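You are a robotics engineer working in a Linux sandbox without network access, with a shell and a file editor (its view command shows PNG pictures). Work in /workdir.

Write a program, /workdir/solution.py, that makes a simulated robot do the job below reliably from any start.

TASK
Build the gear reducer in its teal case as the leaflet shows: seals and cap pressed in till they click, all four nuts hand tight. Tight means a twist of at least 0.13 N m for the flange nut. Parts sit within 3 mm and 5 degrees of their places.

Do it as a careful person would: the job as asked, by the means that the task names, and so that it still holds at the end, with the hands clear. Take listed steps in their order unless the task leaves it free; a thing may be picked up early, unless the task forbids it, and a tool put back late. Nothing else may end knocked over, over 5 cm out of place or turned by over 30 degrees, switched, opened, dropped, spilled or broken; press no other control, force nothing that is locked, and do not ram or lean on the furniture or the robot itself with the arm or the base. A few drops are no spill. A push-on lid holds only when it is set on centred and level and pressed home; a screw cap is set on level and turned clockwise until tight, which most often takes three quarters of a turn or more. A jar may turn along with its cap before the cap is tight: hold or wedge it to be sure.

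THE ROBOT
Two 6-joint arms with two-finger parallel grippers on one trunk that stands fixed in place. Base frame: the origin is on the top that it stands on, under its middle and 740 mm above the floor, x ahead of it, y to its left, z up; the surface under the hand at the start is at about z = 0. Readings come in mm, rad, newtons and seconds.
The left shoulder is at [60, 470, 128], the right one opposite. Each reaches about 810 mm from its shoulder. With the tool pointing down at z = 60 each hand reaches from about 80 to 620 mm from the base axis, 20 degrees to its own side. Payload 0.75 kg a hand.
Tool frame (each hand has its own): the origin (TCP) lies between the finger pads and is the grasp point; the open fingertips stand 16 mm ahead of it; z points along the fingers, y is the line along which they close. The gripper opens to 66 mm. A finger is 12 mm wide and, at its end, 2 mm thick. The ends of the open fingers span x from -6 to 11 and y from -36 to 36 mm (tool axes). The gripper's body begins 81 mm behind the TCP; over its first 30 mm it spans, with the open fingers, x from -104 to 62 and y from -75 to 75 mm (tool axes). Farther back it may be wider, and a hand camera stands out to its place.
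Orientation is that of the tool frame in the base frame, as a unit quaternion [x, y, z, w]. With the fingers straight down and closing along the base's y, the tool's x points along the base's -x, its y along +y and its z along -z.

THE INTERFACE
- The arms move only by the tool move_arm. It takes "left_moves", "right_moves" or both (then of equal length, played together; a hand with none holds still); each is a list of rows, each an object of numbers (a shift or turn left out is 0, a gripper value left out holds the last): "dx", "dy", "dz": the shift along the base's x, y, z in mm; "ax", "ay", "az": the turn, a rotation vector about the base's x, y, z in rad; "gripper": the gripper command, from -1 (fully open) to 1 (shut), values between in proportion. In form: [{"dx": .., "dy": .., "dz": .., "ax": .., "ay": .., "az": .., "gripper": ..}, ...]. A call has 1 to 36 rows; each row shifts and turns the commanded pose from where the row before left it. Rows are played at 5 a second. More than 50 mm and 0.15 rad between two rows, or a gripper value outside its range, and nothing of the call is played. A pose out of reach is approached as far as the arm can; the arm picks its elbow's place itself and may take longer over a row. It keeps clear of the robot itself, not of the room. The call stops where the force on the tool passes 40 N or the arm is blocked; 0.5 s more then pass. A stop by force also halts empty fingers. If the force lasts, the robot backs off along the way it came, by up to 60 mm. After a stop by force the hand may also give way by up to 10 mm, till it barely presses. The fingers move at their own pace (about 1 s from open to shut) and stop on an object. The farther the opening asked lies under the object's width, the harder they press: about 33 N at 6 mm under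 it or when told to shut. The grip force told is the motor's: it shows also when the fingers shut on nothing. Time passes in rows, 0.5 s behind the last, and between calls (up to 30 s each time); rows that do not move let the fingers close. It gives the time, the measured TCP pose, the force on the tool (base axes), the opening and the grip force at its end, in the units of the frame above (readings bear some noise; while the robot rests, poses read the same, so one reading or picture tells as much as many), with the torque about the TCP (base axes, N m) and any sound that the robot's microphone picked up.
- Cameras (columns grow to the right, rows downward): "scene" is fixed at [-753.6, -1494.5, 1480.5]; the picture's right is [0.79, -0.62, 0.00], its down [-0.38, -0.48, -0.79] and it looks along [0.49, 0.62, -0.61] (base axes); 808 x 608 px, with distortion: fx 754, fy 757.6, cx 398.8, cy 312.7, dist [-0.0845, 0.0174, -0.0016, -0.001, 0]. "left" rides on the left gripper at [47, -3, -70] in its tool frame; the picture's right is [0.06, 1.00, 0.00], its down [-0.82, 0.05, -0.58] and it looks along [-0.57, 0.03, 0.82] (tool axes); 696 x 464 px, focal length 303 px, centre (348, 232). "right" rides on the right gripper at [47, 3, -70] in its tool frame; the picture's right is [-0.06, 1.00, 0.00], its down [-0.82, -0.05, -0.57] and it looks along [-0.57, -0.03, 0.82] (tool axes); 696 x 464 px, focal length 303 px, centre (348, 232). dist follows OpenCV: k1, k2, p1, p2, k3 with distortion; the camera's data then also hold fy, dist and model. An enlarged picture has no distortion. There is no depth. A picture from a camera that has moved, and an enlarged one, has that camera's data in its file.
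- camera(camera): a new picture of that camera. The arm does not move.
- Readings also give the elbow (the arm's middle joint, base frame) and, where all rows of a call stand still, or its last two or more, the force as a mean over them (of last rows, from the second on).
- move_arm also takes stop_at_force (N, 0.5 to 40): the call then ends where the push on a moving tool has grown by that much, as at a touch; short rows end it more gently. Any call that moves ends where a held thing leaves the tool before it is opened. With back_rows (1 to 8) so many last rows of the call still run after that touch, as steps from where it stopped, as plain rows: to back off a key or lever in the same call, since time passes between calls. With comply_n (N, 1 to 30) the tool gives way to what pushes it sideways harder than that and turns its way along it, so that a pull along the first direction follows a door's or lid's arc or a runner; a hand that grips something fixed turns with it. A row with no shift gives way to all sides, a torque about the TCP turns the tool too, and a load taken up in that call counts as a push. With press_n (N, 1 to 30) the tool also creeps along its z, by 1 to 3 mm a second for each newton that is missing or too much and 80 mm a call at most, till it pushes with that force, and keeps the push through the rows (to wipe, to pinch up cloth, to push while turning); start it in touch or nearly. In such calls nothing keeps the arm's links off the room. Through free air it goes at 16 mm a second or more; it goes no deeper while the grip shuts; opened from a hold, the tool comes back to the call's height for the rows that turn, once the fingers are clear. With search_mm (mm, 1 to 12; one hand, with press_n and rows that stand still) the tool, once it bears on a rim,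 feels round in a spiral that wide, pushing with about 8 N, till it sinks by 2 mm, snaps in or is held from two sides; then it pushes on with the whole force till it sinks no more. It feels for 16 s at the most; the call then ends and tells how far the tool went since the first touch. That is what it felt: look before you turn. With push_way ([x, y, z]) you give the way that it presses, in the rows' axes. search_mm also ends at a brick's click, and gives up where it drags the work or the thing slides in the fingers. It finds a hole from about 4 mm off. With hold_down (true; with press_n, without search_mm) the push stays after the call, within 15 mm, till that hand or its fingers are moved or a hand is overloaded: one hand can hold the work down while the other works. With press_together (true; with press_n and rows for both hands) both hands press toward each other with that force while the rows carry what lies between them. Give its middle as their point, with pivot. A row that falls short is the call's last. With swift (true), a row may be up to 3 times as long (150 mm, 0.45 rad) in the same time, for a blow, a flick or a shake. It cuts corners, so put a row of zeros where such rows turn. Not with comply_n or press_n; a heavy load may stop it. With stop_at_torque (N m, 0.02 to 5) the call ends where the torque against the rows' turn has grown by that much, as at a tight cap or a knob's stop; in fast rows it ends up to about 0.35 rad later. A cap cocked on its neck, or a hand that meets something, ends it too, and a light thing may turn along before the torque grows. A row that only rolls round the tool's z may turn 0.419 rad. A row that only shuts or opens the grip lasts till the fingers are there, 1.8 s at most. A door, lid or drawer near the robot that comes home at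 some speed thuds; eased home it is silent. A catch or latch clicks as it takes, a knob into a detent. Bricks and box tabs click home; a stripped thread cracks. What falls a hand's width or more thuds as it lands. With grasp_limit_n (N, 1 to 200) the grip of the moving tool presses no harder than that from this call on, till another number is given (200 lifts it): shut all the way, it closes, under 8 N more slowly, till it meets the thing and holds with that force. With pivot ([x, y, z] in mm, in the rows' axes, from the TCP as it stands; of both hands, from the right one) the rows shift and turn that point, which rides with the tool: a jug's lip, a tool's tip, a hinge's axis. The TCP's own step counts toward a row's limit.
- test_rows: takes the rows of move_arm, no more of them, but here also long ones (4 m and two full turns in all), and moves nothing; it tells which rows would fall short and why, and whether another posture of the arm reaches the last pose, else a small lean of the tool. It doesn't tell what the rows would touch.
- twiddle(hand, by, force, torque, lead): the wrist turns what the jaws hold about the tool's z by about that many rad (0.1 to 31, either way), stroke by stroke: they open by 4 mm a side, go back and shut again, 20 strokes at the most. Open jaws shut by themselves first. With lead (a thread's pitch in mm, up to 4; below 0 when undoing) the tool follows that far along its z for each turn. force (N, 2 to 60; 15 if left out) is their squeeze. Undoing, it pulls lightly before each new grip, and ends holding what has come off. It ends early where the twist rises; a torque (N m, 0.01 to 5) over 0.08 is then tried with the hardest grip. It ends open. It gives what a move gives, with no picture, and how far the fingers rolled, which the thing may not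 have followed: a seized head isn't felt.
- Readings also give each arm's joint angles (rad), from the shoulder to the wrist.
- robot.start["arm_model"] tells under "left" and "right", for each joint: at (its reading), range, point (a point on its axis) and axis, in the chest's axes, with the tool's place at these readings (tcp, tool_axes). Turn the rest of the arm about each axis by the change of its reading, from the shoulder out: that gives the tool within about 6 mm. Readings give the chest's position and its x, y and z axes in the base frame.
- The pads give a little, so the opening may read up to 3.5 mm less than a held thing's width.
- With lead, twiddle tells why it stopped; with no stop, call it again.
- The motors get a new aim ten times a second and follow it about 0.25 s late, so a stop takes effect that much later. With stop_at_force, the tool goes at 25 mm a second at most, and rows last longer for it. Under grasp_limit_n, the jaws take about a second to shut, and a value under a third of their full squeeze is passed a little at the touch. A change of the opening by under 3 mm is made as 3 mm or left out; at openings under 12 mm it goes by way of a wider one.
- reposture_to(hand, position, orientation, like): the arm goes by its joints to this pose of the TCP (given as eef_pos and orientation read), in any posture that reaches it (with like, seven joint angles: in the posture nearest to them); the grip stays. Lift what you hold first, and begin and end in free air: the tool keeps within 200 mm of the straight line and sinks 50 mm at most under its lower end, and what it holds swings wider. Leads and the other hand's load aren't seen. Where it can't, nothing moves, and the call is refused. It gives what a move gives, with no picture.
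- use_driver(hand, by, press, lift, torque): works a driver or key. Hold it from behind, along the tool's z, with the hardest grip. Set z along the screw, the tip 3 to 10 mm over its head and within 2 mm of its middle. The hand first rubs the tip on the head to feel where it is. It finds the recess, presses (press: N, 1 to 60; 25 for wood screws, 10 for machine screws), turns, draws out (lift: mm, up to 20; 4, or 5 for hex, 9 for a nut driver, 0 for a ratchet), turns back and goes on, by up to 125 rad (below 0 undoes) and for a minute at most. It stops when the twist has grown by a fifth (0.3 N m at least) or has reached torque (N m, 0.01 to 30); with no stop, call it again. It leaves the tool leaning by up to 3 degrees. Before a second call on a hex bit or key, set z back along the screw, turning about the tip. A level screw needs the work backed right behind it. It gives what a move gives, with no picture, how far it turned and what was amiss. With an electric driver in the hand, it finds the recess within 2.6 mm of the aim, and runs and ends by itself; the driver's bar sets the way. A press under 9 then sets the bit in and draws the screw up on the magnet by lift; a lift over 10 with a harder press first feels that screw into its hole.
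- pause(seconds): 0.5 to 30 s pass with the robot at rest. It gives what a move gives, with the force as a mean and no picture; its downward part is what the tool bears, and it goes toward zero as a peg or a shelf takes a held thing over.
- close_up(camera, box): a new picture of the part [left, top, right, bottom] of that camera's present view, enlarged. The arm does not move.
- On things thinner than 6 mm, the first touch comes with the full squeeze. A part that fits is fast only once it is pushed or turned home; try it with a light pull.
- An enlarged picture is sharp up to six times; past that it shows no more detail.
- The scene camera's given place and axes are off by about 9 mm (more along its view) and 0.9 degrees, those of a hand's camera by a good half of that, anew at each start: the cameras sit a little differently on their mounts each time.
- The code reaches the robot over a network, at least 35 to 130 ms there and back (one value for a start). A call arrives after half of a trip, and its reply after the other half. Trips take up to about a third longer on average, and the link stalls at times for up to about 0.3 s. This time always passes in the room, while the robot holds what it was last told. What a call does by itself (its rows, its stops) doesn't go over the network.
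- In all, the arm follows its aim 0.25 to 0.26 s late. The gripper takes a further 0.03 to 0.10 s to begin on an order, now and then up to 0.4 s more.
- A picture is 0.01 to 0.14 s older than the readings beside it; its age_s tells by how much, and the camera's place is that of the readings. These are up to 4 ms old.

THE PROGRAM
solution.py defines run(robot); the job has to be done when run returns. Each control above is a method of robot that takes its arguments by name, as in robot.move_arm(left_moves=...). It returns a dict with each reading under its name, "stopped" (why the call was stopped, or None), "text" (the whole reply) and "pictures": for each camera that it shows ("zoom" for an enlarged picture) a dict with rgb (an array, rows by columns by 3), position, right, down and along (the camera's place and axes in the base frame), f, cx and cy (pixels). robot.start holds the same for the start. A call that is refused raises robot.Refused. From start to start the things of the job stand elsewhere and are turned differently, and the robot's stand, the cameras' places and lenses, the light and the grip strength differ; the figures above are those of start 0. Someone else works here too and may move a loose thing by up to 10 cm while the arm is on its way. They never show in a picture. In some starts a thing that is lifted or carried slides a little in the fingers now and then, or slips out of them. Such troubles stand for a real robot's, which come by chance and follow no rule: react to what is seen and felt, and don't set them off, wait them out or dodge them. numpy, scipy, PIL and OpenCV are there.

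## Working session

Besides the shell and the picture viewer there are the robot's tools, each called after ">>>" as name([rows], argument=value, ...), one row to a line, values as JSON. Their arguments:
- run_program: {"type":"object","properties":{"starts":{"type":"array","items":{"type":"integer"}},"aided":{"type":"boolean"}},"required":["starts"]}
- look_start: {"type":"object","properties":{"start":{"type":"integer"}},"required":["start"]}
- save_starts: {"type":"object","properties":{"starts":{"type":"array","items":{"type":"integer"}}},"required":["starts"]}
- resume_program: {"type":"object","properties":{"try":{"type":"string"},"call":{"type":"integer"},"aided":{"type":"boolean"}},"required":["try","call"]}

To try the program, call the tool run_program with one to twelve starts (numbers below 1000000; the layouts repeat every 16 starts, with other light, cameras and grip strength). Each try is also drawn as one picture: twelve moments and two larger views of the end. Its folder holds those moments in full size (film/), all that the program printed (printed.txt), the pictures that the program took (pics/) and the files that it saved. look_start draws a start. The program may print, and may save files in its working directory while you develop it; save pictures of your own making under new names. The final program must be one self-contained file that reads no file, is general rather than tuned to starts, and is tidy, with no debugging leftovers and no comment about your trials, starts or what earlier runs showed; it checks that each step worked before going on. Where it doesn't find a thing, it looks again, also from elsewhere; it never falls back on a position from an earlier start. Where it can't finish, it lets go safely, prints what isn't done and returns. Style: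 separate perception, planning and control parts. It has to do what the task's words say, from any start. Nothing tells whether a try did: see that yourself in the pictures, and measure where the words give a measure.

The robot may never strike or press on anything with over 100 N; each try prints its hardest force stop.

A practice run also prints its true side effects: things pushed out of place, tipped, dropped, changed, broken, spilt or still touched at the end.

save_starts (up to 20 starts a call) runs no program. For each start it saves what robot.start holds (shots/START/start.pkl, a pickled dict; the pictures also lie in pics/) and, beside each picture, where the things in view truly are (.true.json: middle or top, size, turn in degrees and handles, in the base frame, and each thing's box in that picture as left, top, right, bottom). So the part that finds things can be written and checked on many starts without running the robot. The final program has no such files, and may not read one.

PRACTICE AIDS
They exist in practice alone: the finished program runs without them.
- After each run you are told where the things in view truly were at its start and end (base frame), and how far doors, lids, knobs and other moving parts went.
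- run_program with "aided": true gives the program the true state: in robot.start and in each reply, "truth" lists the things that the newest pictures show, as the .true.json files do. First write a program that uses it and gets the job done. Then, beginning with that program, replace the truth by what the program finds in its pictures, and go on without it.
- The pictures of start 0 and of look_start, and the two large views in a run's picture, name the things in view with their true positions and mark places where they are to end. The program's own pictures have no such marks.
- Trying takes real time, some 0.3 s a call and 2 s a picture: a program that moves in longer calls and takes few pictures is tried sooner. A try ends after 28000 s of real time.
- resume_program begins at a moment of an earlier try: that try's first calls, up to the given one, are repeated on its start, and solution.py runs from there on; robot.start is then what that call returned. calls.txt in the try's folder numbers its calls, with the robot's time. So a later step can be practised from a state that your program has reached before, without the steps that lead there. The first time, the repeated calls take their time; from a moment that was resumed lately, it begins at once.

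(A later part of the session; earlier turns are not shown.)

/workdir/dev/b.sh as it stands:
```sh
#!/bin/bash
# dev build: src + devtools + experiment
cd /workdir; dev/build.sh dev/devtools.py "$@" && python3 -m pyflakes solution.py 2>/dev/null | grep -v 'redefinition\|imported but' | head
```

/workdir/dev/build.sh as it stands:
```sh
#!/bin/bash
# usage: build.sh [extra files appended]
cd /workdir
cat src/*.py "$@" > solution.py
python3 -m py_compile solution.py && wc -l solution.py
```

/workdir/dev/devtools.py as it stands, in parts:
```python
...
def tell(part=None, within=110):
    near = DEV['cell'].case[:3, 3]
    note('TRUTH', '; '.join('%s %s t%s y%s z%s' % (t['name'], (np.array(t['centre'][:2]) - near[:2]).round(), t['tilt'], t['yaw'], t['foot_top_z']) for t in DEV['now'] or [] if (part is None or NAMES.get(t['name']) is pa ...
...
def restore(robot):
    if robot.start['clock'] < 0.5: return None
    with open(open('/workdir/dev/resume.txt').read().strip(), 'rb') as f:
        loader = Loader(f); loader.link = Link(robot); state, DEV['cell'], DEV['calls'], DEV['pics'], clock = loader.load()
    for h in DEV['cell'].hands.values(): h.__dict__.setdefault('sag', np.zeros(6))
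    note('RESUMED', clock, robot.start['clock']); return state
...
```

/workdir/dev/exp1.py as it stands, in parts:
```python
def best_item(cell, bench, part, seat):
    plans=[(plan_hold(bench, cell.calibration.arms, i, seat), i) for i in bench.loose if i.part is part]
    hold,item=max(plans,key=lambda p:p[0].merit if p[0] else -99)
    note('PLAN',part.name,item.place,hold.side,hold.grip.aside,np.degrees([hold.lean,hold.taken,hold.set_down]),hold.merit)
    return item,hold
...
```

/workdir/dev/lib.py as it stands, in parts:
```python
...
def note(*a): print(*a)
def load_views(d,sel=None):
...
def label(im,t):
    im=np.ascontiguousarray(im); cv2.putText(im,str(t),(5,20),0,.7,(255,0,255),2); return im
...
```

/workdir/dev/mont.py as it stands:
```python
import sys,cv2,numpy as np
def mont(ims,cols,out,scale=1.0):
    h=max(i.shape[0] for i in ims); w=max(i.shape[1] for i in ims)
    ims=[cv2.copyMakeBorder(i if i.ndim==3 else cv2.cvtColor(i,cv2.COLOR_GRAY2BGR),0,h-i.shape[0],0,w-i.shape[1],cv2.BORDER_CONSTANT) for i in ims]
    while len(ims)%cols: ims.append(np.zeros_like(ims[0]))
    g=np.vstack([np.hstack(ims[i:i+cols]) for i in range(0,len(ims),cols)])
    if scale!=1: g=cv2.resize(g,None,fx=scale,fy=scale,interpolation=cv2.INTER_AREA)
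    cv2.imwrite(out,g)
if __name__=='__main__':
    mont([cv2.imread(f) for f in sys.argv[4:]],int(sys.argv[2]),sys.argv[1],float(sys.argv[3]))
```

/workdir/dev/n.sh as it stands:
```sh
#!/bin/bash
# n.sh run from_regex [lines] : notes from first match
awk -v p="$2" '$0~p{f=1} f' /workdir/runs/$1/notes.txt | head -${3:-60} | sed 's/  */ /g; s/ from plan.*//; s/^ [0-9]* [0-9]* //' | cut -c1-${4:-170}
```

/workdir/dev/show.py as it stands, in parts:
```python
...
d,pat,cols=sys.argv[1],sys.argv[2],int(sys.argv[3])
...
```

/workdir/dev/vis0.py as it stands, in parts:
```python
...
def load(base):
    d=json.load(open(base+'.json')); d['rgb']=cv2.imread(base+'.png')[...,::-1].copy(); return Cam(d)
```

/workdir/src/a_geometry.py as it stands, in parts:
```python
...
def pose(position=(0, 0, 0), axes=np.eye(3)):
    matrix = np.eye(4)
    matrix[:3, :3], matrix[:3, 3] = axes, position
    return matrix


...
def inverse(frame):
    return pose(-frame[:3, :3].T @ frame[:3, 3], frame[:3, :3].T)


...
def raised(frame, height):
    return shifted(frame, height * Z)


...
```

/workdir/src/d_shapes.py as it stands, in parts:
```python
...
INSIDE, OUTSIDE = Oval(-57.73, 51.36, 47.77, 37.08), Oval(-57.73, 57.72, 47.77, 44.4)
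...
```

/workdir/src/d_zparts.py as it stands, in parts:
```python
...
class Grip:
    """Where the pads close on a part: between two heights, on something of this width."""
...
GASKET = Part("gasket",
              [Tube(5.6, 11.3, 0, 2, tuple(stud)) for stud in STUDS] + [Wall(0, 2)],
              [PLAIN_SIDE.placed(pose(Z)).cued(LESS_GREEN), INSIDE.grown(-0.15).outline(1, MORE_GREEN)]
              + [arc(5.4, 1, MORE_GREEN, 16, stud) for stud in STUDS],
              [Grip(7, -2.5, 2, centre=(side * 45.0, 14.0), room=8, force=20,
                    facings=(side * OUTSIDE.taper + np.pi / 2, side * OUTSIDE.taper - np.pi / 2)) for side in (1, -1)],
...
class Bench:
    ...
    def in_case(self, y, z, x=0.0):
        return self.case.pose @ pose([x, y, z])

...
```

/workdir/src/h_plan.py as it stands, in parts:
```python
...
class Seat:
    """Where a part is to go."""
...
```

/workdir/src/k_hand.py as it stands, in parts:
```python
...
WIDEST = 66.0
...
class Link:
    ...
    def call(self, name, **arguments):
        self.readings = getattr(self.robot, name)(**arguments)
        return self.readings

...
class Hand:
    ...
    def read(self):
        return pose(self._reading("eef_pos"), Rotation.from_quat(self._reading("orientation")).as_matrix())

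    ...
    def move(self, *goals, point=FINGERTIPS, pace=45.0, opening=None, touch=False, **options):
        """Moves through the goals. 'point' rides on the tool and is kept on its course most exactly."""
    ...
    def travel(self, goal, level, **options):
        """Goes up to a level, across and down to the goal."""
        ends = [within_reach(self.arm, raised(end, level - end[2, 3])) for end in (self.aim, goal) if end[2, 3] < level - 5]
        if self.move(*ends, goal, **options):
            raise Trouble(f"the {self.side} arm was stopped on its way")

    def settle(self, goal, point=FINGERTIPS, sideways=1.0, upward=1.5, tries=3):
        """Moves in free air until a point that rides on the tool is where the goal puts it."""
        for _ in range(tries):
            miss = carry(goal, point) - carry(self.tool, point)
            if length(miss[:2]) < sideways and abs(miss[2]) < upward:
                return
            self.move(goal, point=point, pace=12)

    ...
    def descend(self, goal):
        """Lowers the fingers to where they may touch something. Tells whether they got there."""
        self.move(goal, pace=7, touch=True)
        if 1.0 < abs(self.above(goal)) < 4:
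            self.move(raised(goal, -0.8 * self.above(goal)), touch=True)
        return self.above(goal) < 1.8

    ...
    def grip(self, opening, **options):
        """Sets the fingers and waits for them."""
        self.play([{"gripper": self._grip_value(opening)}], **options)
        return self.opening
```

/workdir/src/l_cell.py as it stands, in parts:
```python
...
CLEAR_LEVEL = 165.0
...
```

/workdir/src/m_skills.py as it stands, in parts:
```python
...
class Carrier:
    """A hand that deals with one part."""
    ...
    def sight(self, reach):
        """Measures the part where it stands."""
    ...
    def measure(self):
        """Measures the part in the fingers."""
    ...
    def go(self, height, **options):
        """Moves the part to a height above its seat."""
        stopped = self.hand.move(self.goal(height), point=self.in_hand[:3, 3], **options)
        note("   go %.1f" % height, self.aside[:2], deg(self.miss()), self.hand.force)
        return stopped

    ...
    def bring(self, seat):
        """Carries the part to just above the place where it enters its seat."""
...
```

```bash
cd /workdir; python - <<'E'
exec(open('/workdir/dev/lib.py').read())
V=load_views('029_start9')
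for v in (V[0],V[2],V[-1]): print([t for t in v.e['truth'] if 'gasket' in t['name']])
print(set(t['name'] for v in V for t in v.e['truth']))
E
cat start0/pics/000_scene.json | head -30; ls shots/0/pics; python -c "
import json; d=json.load(open('/workdir/shots/0/pics/000_scene.true.json')); print([t for t in (d if isinstance(d,list) else d.get('things',[])) if 'gasket' in t['name']], type(d))"; rm -f pics/a.png; python dev/show.py 034_start9 117-118 2 1 raw; ls pics
```

```text
[{'name': 'green gasket', 'centre': [255.0, 394.0, 11.0], 'size': [209.0, 151.0, 2.0], 'yaw': -90.0, 'tilt': 0, 'foot_top_z': [10.0, 12.0]}]
[{'name': 'green gasket', 'centre': [255.0, 394.0, 38.0], 'size': [209.0, 151.0, 2.0], 'yaw': -90.0, 'tilt': 0, 'foot_top_z': [36.0, 39.0]}]
[{'name': 'green gasket', 'centre': [360.0, 26.0, 69.0], 'size': [209.0, 151.0, 2.0], 'yaw': -90.0, 'tilt': 0, 'foot_top_z': [68.0, 70.0]}]
{'layshaft gear', 'small ball bearing', 'flange nut', 'gear case cover', 'blind cap', 'bronze output wheel', 'large oil seal', 'green gasket', 'input pinion shaft', 'hollow output shaft', 'large ball bearing', 'small oil seal', 'spacer sleeve'}
{"position": [-753.6, -1494.5, 1480.5], "right": [0.7852, -0.6192, 0.0], "down": [-0.3807, -0.4827, -0.7887], "along": [0.4884, 0.6193, -0.6148], "f": 754.0, "cx": 398.8, "cy": 312.7, "fy": 757.6, "dist": [-0.0845, 0.0174, -0.0016, -0.001, 0], "model": "radial", "age_s": 0.051}000_left.json
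000_left.png
000_left.true.json
000_right.json
000_right.png
000_right.true.json
000_scene.json
000_scene.png
000_scene.true.json
[{'name': 'green gasket', 'centre': [305.0, 344.0, 11.0], 'size': [209.0, 151.0, 2.0], 'yaw': -90.0, 'tilt': 0, 'foot_top_z': [10.0, 12.0], 'box': [297, 263, 348, 295]}] <class 'dict'>
2
a.png
a0.png
a1.png
b.png
c.png
sc0.png
sc1.png
sc2.png
sc3.png
```

View /workdir/pics/a.png

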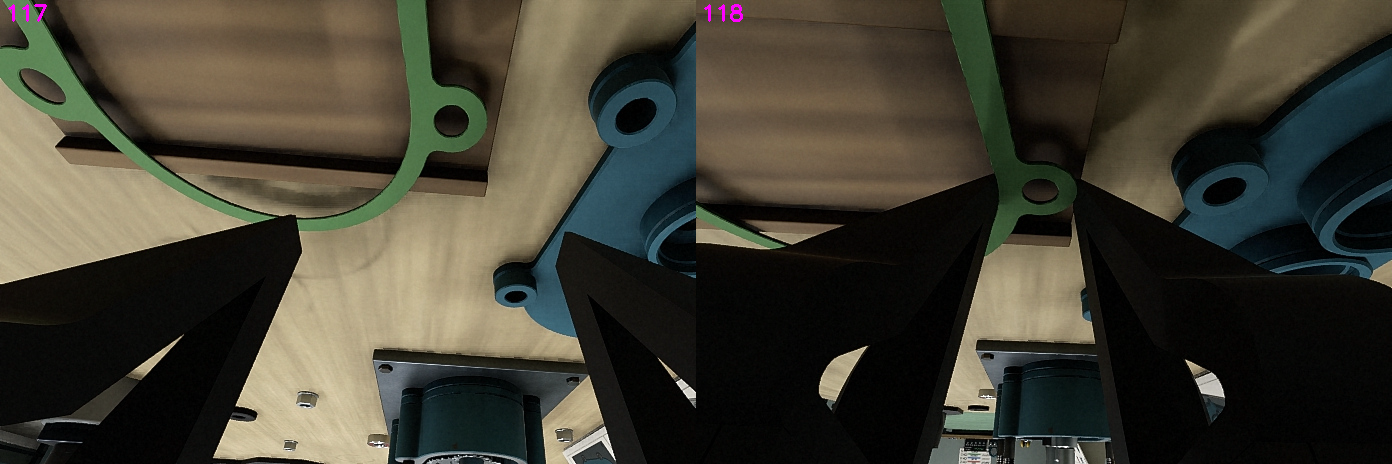

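```bash
cd /workdir; cat > dev/exp5.py <<'E'

def run(robot):
    cell,B,done=restore(robot); one=B.fitted_one
    item,hold=best_item(cell,B,GASKET,Seat(B.in_case(0,68),(35,),4,True))
    c=Carrier(cell,B,item,hold); h=c.hand; grip=hold.grip
    h.travel(raised(item.pose@hold.grasp,40),CLEAR_LEVEL,opening=WIDEST); c.sight(9); goal=item.pose@hold.grasp
    h.move(raised(goal,10),pace=10,opening=grip.width+15); h.settle(raised(goal,10)); h.descend(goal)
    def st(t): note(t,h.opening,cell.link.readings['left_gripper_force'])
    for w in np.arange(9,5,-.25):
        h.grip(14); h.grip(w); st('ask %.2f'%w)
        if cell.link.readings['left_gripper_force']>1.5: break
    cell.link.call('pause',seconds=1); st('later')
    c.in_hand=inverse(h.tool)@item.pose
    h.move(raised(goal,30),pace=10); c.measure(); st('up'); h.move(raised(goal,1),pace=6)
    h.grip(24); h.move(raised(goal,40),pace=10)
E
dev/b.sh dev/exp1.py dev/exp5.py
```

```text
2064 solution.py
```

>>> resume_program(try="020_start9", call=318)

```text
start 9: the program ran to its end; ended at 447 s after 22 calls; force stops 0; side effects: none; picture: runs/035_start9/film.png
truly, at the start (base frame, mm): small ball bearing middle [261.0, -149.0, 6.0], turned -80.0 degrees; small ball bearing middle [242.0, -261.0, 6.0], turned -97.0 degrees; large ball bearing middle [368.0, -389.0, 6.0], turned -123.0 degrees; small ball bearing middle [232.0, -29.0, 6.0], turned -4.0 degrees; small ball bearing middle [586.0, -246.0, 6.0], turned 68.0 degrees; large ball bearing middle [149.0, -312.0, 6.0], turned -144.0 degrees; hollow output shaft middle [188.0, -171.0, 44.0], turned 94.0 degrees; input pinion shaft middle [83.0, -139.0, 52.0], turned 153.0 degrees; layshaft gear middle [574.0, -376.0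, 34.0], turned 11.0 degrees; bronze output wheel middle [221.0, 192.0, 13.0], turned -102.0 degrees; spacer sleeve middle [228.0, 101.0, 8.0], turned -2.0 degrees; green gasket middle [255.0, 394.0, 11.0], turned -90.0 degrees; gear case cover middle [425.0, 301.0, 12.0], turned -90.0 degrees; small oil seal middle [100.0, -57.0, 4.0], turned 158.0 degrees; blind cap middle [334.0, -174.0, 4.0], turned -160.0 degrees; large oil seal middle [214.0, -407.0, 4.0], turned 90.0 degrees
truly, at the end (base frame, mm): small ball bearing middle [261.0, -149.0, 6.0], turned -80.0 degrees; small ball bearing middle [360.0, 86.0, 23.0], turned -112.0 degrees; large ball bearing middle [368.0, -389.0, 6.0], turned -123.0 degrees; small ball bearing middle [586.0, -246.0, 6.0], turned 68.0 degrees; hollow output shaft middle [360.0, -20.0, 62.0], turned 93.0 degrees; input pinion shaft middle [360.0, 86.0, 70.0], turned -171.0 degrees; layshaft gear middle [360.0, 38.0, 52.0], turned 51.0 degrees; bronze output wheel middle [360.0, -21.0, 45.0], turned 94.0 degrees; spacer sleeve middle [360.0, -20.0, 66.0], turned 4.0 degrees; green gasket middle [255.0, 393.0, 11.0], turned -90.0 degrees; gear case cover middle [425.0, 301.0, 12.0], turned -90.0 degrees; small oil seal middle [100.0, -57.0, 4.0], turned 158.0 degrees; blind cap middle [334.0, -174.0, 4.0], turned -160.0 degrees; large oil seal middle [214.0, -407.0, 4.0], turned 90.0 degrees; flange nut middle [198.0, 22.0, 6.0], turned 51.0 degrees; flange nut middle [118.0, -219.0, 6.0], turned -50.0 degrees
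```

```bash
cd /workdir; dev/n.sh 035_start9 RESUMED 40
```

```text
c318 p116 RESUMED 417.5 417.8
c318 p116 PLAN gasket [255. 406. 10.] left 0.0 [ 0. -82.75 -82.75] 16.628878657850073
c320 p117 sight gasket 0.6 [-1.38 -0.4 -1.34 -0.05 -0.08 -0.21]
c326 p117 ask 9.00 8.4 0.1
c328 p117 ask 8.75 8.7 0.0
c330 p117 ask 8.50 7.8 0.6
c332 p117 ask 8.25 7.4 0.1
c334 p117 ask 8.00 7.4 1.7
c335 p117 later 7.4 0.9
c337 p118 in hand 0.38 37 [ 2.17 -3.99 2.05 -0.07 4.2 1.41]
c337 p118 up 7.4 1.5
```

```bash
cd /workdir; sed -i "s/np.arange(9,5,-.25)/np.arange(7.8,5,-.2)/; s/\['left_gripper_force'\]>1.5: break/['left_gripper_force']>3 and h.opening<6.9: break/" dev/exp5.py; dev/b.sh dev/exp1.py dev/exp5.py
```

```text
2064 solution.py
```

>>> resume_program(try="020_start9", call=318)

```text
start 9: the program ran to its end; ended at 450 s after 24 calls; force stops 0; side effects: red gasket broken; picture: runs/036_start9/film.png
truly, at the start (base frame, mm): small ball bearing middle [261.0, -149.0, 6.0], turned -80.0 degrees; small ball bearing middle [242.0, -261.0, 6.0], turned -97.0 degrees; large ball bearing middle [368.0, -389.0, 6.0], turned -123.0 degrees; small ball bearing middle [232.0, -29.0, 6.0], turned -4.0 degrees; small ball bearing middle [586.0, -246.0, 6.0], turned 68.0 degrees; large ball bearing middle [149.0, -312.0, 6.0], turned -144.0 degrees; hollow output shaft middle [188.0, -171.0, 44.0], turned 94.0 degrees; input pinion shaft middle [83.0, -139.0, 52.0], turned 153.0 degrees; layshaft gear middle [574.0, -376.0, 34.0], turned 11.0 degrees; bronze output wheel middle [221.0, 192.0, 13.0], turned -102.0 degrees; spacer sleeve middle [228.0, 101.0, 8.0], turned -2.0 degrees; green gasket middle [255.0, 394.0, 11.0], turned -90.0 degrees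; gear case cover middle [425.0, 301.0, 12.0], turned -90.0 degrees; small oil seal middle [100.0, -57.0, 4.0], turned 158.0 degrees; blind cap middle [334.0, -174.0, 4.0], turned -160.0 degrees; large oil seal middle [214.0, -407.0, 4.0], turned 90.0 degrees
truly, at the end (base frame, mm): small ball bearing middle [261.0, -149.0, 6.0], turned -80.0 degrees; small ball bearing middle [360.0, 86.0, 23.0], turned -112.0 degrees; large ball bearing middle [368.0, -389.0, 6.0], turned -123.0 degrees; small ball bearing middle [586.0, -246.0, 6.0], turned 68.0 degrees; hollow output shaft middle [360.0, -20.0, 62.0], turned 93.0 degrees; input pinion shaft middle [360.0, 86.0, 70.0], turned -171.0 degrees; layshaft gear middle [360.0, 38.0, 52.0], turned 51.0 degrees; bronze output wheel middle [360.0, -21.0, 45.0], turned 94.0 degrees; spacer sleeve middle [360.0, -20.0, 66.0], turned 4.0 degrees; green gasket middle [250.0, 393.0, 11.0], turned -90.0 degrees; gear case cover middle [425.0, 301.0, 12.0], turned -90.0 degrees; small oil seal middle [100.0, -57.0, 4.0], turned 158.0 degrees; blind cap middle [334.0, -174.0, 4.0], turned -160.0 degrees; large oil seal middle [214.0, -407.0, 4.0], turned 90.0 degrees; flange nut middle [198.0, 22.0, 6.0], turned 51.0 degrees; flange nut middle [118.0, -219.0, 6.0], turned -50.0 degrees
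```

```bash
cd /workdir; dev/n.sh 036_start9 RESUMED 40
```

```text
c318 p116 RESUMED 417.5 417.8
c318 p116 PLAN gasket [255. 406. 10.] left 0.0 [ 0. -82.75 -82.75] 16.628878657850073
c320 p117 sight gasket 0.6 [-1.39 -0.42 -1.2 -0.03 -0.07 -0.21]
c326 p117 ask 7.80 8.4 0.1
c328 p117 ask 7.60 7.4 1.7
c330 p117 ask 7.40 7.4 1.9
c332 p117 ask 7.20 7.4 1.9
c334 p117 ask 7.00 7.4 2.4
c336 p117 ask 6.80 6.7 26.3
c337 p117 later 8.9 0.1
c339 p118 in hand 0.23 21 [0. 0. 0. 0. 0. 0.]
c339 p118 up 7.0 0.0
```

```bash
cd /workdir; rm -f pics/a.png; python - <<'E'
exec(open('/workdir/dev/lib.py').read())
mont([label(load_views(d)[-1].rgb[...,::-1].copy(),d) for d in ('035_start9','036_start9')],2,'/workdir/pics/a.png',1)
E
grep -A22 "^#33[5-9]" runs/035_start9/replies.txt | grep "#\|left_gripper\|left_eef\|clock"
```

```text
#335 pause {'seconds': 1} 
 clock: 439.9
left_eef_pos: [297.2, 415.7, 22.3]
left_gripper_width: 7.4
left_gripper_force: 0.9
#336 move_arm {'left_moves': 5} 
 clock: 441.6
left_eef_pos: [300.8, 416.1, 51.8]
left_gripper_width: 7.4
left_gripper_force: 1.5
#338 move_arm {'left_moves': 7} 
 clock: 444.0
left_eef_pos: [301.1, 415.2, 28.8]
left_gripper_width: 7.4
left_gripper_force: 1.4
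#339 move_arm {'left_moves': 1} 
 clock: 445.0
left_eef_pos: [300.6, 415.9, 27.7]
left_gripper_width: 24.3
left_gripper_force: 0.0
```

View /workdir/pics/a.png

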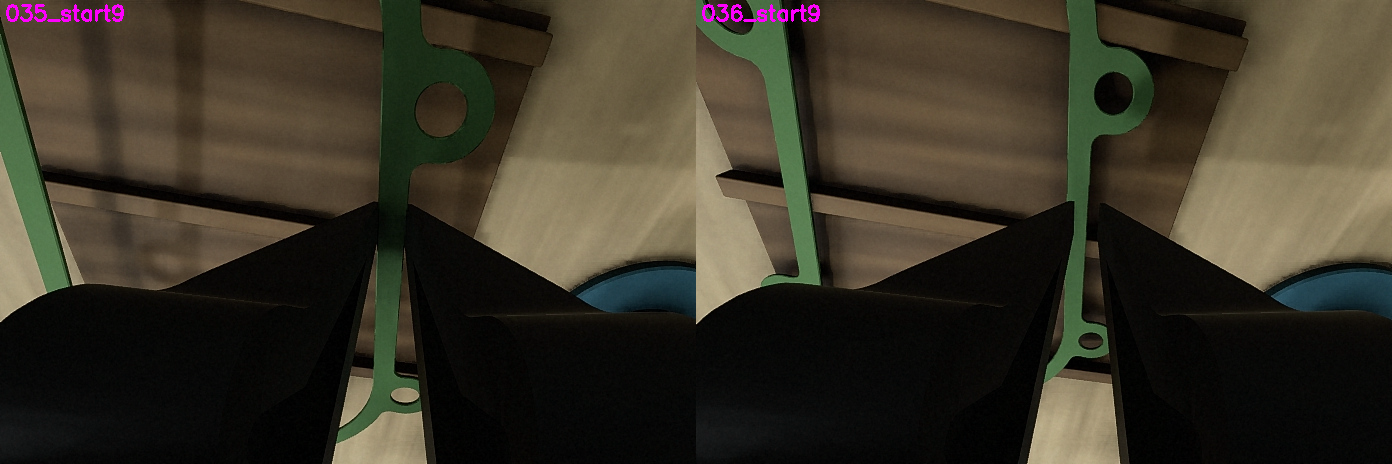

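```bash
cd /workdir
cat > dev/exp5.py <<'E'

def run(robot):
    cell,B,done=restore(robot); one=B.fitted_one
    GASKET.grips=[Grip(7.4,-2.5,2,centre=(side*46.7,1.0),room=7,facings=(side*OUTSIDE.taper+np.pi/2,side*OUTSIDE.taper-np.pi/2)) for side in (1,-1)]
    seat=Seat(B.in_case(0,68),(35,),4,True)
    item,hold=best_item(cell,B,GASKET,seat)
    c=Carrier(cell,B,item,hold); h=c.hand; grip=hold.grip
    h.travel(raised(item.pose@hold.grasp,40),CLEAR_LEVEL,opening=WIDEST); c.sight(9); goal=item.pose@hold.grasp
    h.move(raised(goal,10),pace=10,opening=grip.width+15); h.settle(raised(goal,10)); h.descend(goal)
    def st(t): note(t,h.opening,cell.link.readings['left_gripper_force'])
    def see(): c.measure(); st('up'); tell(GASKET,999)
    for w in (7.4,7.3,7.2,7.1,7.1):
        h.grip(14); h.grip(w); st('ask %.2f'%w)
        if cell.link.readings['left_gripper_force']>1.2 and h.opening<7.6: break
    c.in_hand=inverse(h.tool)@item.pose
    h.move(raised(goal,30),pace=10); see()
    cell.link.call('pause',seconds=10); see()
    c.bring(seat); see()
    c.go(39,pace=5); see(); c.go(30,pace=2.5,touch=True); see(); c.go(20,pace=2.5,touch=True); see()
E
dev/b.sh dev/exp1.py dev/exp5.py
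```

```text
2068 solution.py
```

>>> resume_program(try="020_start9", call=318, aided=true)

```text
start 9: the program crashed; ended at 418 s after 0 calls; force stops 0; side effects: none; picture: runs/037_start9/film.png
truly, at the start (base frame, mm): small ball bearing middle [261.0, -149.0, 6.0], turned -80.0 degrees; small ball bearing middle [242.0, -261.0, 6.0], turned -97.0 degrees; large ball bearing middle [368.0, -389.0, 6.0], turned -123.0 degrees; small ball bearing middle [232.0, -29.0, 6.0], turned -4.0 degrees; small ball bearing middle [586.0, -246.0, 6.0], turned 68.0 degrees; large ball bearing middle [149.0, -312.0, 6.0], turned -144.0 degrees; hollow output shaft middle [188.0, -171.0, 44.0], turned 94.0 degrees; input pinion shaft middle [83.0, -139.0, 52.0], turned 153.0 degrees; layshaft gear middle [574.0, -376.0, 34.0], turned 11.0 degrees; bronze output wheel middle [221.0, 192.0, 13.0], turned -102.0 degrees; spacer sleeve middle [228.0, 101.0, 8.0], turned -2.0 degrees; green gasket middle [255.0, 394.0, 11.0], turned -90.0 degrees; gear case cover middle [425.0, 301.0, 12.0], turned -90.0 degrees; small oil seal middle [100.0, -57.0, 4.0], turned 158.0 degrees; blind cap middle [334.0, -174.0, 4.0], turned -160.0 degrees; large oil seal middle [214.0, -407.0, 4.0], turned 90.0 degrees
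truly, at the end (base frame, mm): small ball bearing middle [261.0, -149.0, 6.0], turned -80.0 degrees; small ball bearing middle [360.0, 86.0, 23.0], turned -112.0 degrees; large ball bearing middle [368.0, -389.0, 6.0], turned -123.0 degrees; small ball bearing middle [586.0, -246.0, 6.0], turned 68.0 degrees; hollow output shaft middle [360.0, -20.0, 62.0], turned 93.0 degrees; input pinion shaft middle [360.0, 86.0, 70.0], turned -171.0 degrees; layshaft gear middle [360.0, 38.0, 52.0], turned 51.0 degrees; bronze output wheel middle [360.0, -21.0, 45.0], turned 94.0 degrees; spacer sleeve middle [360.0, -20.0, 66.0], turned 4.0 degrees; green gasket middle [255.0, 394.0, 11.0], turned -90.0 degrees; gear case cover middle [425.0, 301.0, 12.0], turned -90.0 degrees; small oil seal middle [100.0, -57.0, 4.0], turned 158.0 degrees; blind cap middle [334.0, -174.0, 4.0], turned -160.0 degrees; large oil seal middle [214.0, -407.0, 4.0], turned 90.0 degrees; flange nut middle [198.0, 22.0, 6.0], turned 51.0 degrees; flange nut middle [118.0, -219.0, 6.0], turned -50.0 degrees
Traceback (most recent call last):
  File "solution.py", line 2055, in run
    item,hold=best_item(cell,B,GASKET,seat)
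              ~~~~~~~~~^^^^^^^^^^^^^^^^^^^^
  File "solution.py", line 2002, in best_item
    note('PLAN',part.name,item.place,hold.side,hold.grip.aside,np.degrees([hold.lean,hold.taken,hold.set_down]),hold.merit)
                                     ^^^^^^^^^
AttributeError: 'NoneType' object has no attribute 'side'
```

```bash
cd /workdir; dev/n.sh 037_start9 RESUMED 50
```

```text
c318 p116 RESUMED 417.5 417.8
```

```bash
cd /workdir; sed -i 's/centre=(side\*46.7,1.0)/centre=(side*46.4,4.0)/' dev/exp5.py; dev/b.sh dev/exp1.py dev/exp5.py
```

```text
2068 solution.py
```

>>> resume_program(try="020_start9", call=318, aided=true)

```text
start 9: the program ran to its end; ended at 462 s after 31 calls; force stops 0; side effects: red gasket broken; red gasket is still touched; picture: runs/038_start9/film.png
truly, at the start (base frame, mm): small ball bearing middle [261.0, -149.0, 6.0], turned -80.0 degrees; small ball bearing middle [242.0, -261.0, 6.0], turned -97.0 degrees; large ball bearing middle [368.0, -389.0, 6.0], turned -123.0 degrees; small ball bearing middle [232.0, -29.0, 6.0], turned -4.0 degrees; small ball bearing middle [586.0, -246.0, 6.0], turned 68.0 degrees; large ball bearing middle [149.0, -312.0, 6.0], turned -144.0 degrees; hollow output shaft middle [188.0, -171.0, 44.0], turned 94.0 degrees; input pinion shaft middle [83.0, -139.0, 52.0], turned 153.0 degrees; layshaft gear middle [574.0, -376.0, 34.0], turned 11.0 degrees; bronze output wheel middle [221.0, 192.0, 13.0], turned -102.0 degrees; spacer sleeve middle [228.0, 101.0, 8.0], turned -2.0 degrees; green gasket middle [255.0, 394.0, 11.0], turned -90.0 degrees; gear case cover middle [425.0, 301.0, 12.0], turned -90.0 degrees; small oil seal middle [100.0, -57.0, 4.0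], turned 158.0 degrees; blind cap middle [334.0, -174.0, 4.0], turned -160.0 degrees; large oil seal middle [214.0, -407.0, 4.0], turned 90.0 degrees
truly, at the end (base frame, mm): small ball bearing middle [261.0, -149.0, 6.0], turned -80.0 degrees; small ball bearing middle [360.0, 86.0, 23.0], turned -112.0 degrees; large ball bearing middle [368.0, -389.0, 6.0], turned -123.0 degrees; small ball bearing middle [586.0, -246.0, 6.0], turned 68.0 degrees; hollow output shaft middle [360.0, -20.0, 62.0], turned 93.0 degrees; input pinion shaft middle [360.0, 86.0, 70.0], turned -171.0 degrees; layshaft gear middle [360.0, 38.0, 52.0], turned 51.0 degrees; bronze output wheel middle [360.0, -21.0, 45.0], turned 94.0 degrees; spacer sleeve middle [360.0, -20.0, 66.0], turned 4.0 degrees; green gasket middle [359.0, 26.0, 97.0], turned -90.0 degrees; gear case cover middle [425.0, 301.0, 12.0], turned -90.0 degrees; small oil seal middle [100.0, -57.0, 4.0], turned 158.0 degrees; blind cap middle [334.0, -174.0, 4.0], turned -160.0 degrees; large oil seal middle [214.0, -407.0, 4.0], turned 90.0 degrees; flange nut middle [198.0, 22.0, 6.0], turned 51.0 degrees; flange nut middle [118.0, -219.0, 6.0], turned -50.0 degrees
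```

```bash
cd /workdir; dev/n.sh 038_start9 RESUMED 50
```

```text
c318 p116 RESUMED 417.5 417.8
c318 p116 PLAN gasket [255. 406. 10.] left 0.0 [ 0. -82.75 -82.75] 11.871983961500304
c320 p117 sight gasket 0.56 [-1.39 -0.34 -1.1 0.01 -0.06 -0.21]
c328 p117 ask 7.40 8.4 0.0
c330 p117 ask 7.30 7.4 2.0
c332 p118 in hand 0.49 46 [ 2.88 -2.23 1.55 -0.11 -2.78 0.44]
c332 p118 up 7.4 1.8
c332 p118 TRUTH green gasket [-107. 356.] t0 y-90.0 z[38.0, 41.0]
c334 p119 in hand 0.55 52 [-0.29 0.25 0.3 -0.2 0.25 0.18]
c334 p119 up 7.4 2.2
c334 p119 TRUTH green gasket [-104. 356.] t0 y-90.0 z[40.0, 43.0]
c335 p120 in hand 0.48 45 [ 0.17 0.04 0. 0.03 -0.11 -0.08]
c337 p121 in hand 0.56 53 [-0.27 0.07 0.05 0.07 0.48 0.01]
c338 p122 case seen 0.62 438 [ 0.33 0.54 -0.04 -0.18 0.13 -0.17]
c339 p122 go 51.0 [0. 0.] [-1.8 1.28 47.65 0.31 0.06 0.01] [-4.5 5.9 -2.5]
c340 p123 in hand 0.43 39 [-1.29 -0.36 -0.57 0.1 0.33 -0.26]
c341 p124 case seen 0.51 315 [ 0.27 0.78 0.21 -0.03 0.17 0. ]
c342 p124 go 44.0 [0. 0.] [-0.88 -2.84 40.61 0.14 0.14 0.18] [ 1.2 -2. 0.7]
c343 p125 in hand 0.5 46 [-0.47 0.09 0.06 -0.05 0.39 0.36]
c343 p125 up 7.4 1.8
c343 p125 TRUTH green gasket [ -0. -15.] t2 y-90.0 z[106.0, 115.0]
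c344 p125 go 39.0 [0. 0.] [ 1.06 0.04 39.93 -0.11 0.12 -0.18] [ 5.4 -7.5 2.1]
c345 p126 in hand 0.48 45 [-0.24 -0.1 -0.26 -0.08 -0.01 0.02]
c345 p126 up 7.4 1.9
c345 p126 TRUTH green gasket [ 1. -12.] t1 y-90.0 z[107.0, 113.0]
c346 p126 go 30.0 [0. 0.] [-1.78 -0.25 31.54 0.13 0.13 -0.11] [ 5.7 -6.8 1.6]
c347 p127 in hand 0.52 48 [ 0.33 -0.06 0.13 0.13 -0.6 -0.32]
c347 p127 up 7.4 1.7
c347 p127 TRUTH green gasket [ -2. -12.] t1 y-90.0 z[99.0, 104.0]
c348 p127 go 20.0 [0. 0.] [-1.59 1.57 24.04 -0.29 -0.62 -0.12] [ 7.3 -7.6 1.7]
c349 p128 in hand 0.41 38 [-0.8 -0.01 -0.39 -0.13 -3.38 -0.29]
c349 p128 up 7.4 1.9
c349 p128 TRUTH green gasket [ -1. -12.] t1 y-90.0 z[94.0, 101.0]
```

```bash
cd /workdir; ls; ls src dev; wc -l src/*.py dev/*.py
```

```text
__pycache__
dev
lay.py
pics
runs
shots
solution.py
src
start0
dev:
__pycache__
an_id.py
an_id2.py
an_id3.py
an_id4.py
an_play.py
an_play2.py
an_settle.py
an_step.py
an_step2.py
an_step3.py
b.sh
build.sh
cal1.pkl
cal3.pkl
cal6.pkl
case_g.pkl
casefit.py
devtools.py
err1.pkl
err1.py
err2.py
err3.pkl
err4.py
exp1.py
exp2.py
exp3.py
exp4.py
exp5.py
exp6.py
exp7.py
exp_id.py
exp_nut.py
exp_parts.py
exp_play.py
exp_settle.py
exp_step.py
lib.py
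mont.py
n.sh
rect.py
refine.py
resume.txt
show.py
showlog.py
t_cal.py
t_case.py
t_chart.py
t_col.py
t_crop.py
t_dbg.py
t_finger.py
t_key.py
t_key2.py
t_key3.py
t_plan.py
t_self.py
t_surv.py
t_wheel.py
t_wheel2.py
t_wheel3.py
t_wheel4.py
tri.py
vis0.py
xlib.py

src:
a_geometry.py
b_edges.py
c_arm.py
d_shapes.py
d_zparts.py
e_vision.py
f_calibration.py
g_scene.py
g_survey.py
h_plan.py
k_hand.py
l_cell.py
m_skills.py
   126 src/a_geometry.py
   112 src/b_edges.py
    60 src/c_arm.py
    68 src/d_shapes.py
   347 src/d_zparts.py
   188 src/e_vision.py
    83 src/f_calibration.py
   146 src/g_scene.py
   130 src/g_survey.py
   175 src/h_plan.py
   213 src/k_hand.py
    87 src/l_cell.py
   189 src/m_skills.py
    13 dev/an_id.py
    12 dev/an_id2.py
    22 dev/an_id3.py
    13 dev/an_id4.py
    15 dev/an_play.py
    12 dev/an_play2.py
     6 dev/an_settle.py
     7 dev/an_step.py
     9 dev/an_step2.py
     8 dev/an_step3.py
    98 dev/casefit.py
    73 dev/devtools.py
    14 dev/err1.py
    28 dev/err2.py
    49 dev/err4.py
    52 dev/exp1.py
    16 dev/exp2.py
    18 dev/exp3.py
    42 dev/exp4.py
    19 dev/exp5.py
     6 dev/exp6.py
     3 dev/exp7.py
    24 dev/exp_id.py
    42 dev/exp_nut.py
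    27 dev/exp_parts.py
    25 dev/exp_play.py
    21 dev/exp_settle.py
    17 dev/exp_step.py
    47 dev/lib.py
    10 dev/mont.py
    25 dev/rect.py
    59 dev/refine.py
    23 dev/show.py
    10 dev/showlog.py
    26 dev/t_cal.py
    38 dev/t_case.py
    14 dev/t_chart.py
    21 dev/t_col.py
    11 dev/t_crop.py
    10 dev/t_dbg.py
    39 dev/t_finger.py
    13 dev/t_key.py
    12 dev/t_key2.py
    20 dev/t_key3.py
    29 dev/t_plan.py
    15 dev/t_self.py
    21 dev/t_surv.py
    23 dev/t_wheel.py
    13 dev/t_wheel2.py
     9 dev/t_wheel3.py
    25 dev/t_wheel4.py
    14 dev/tri.py
    16 dev/vis0.py
    33 dev/xlib.py
  3191 total
```

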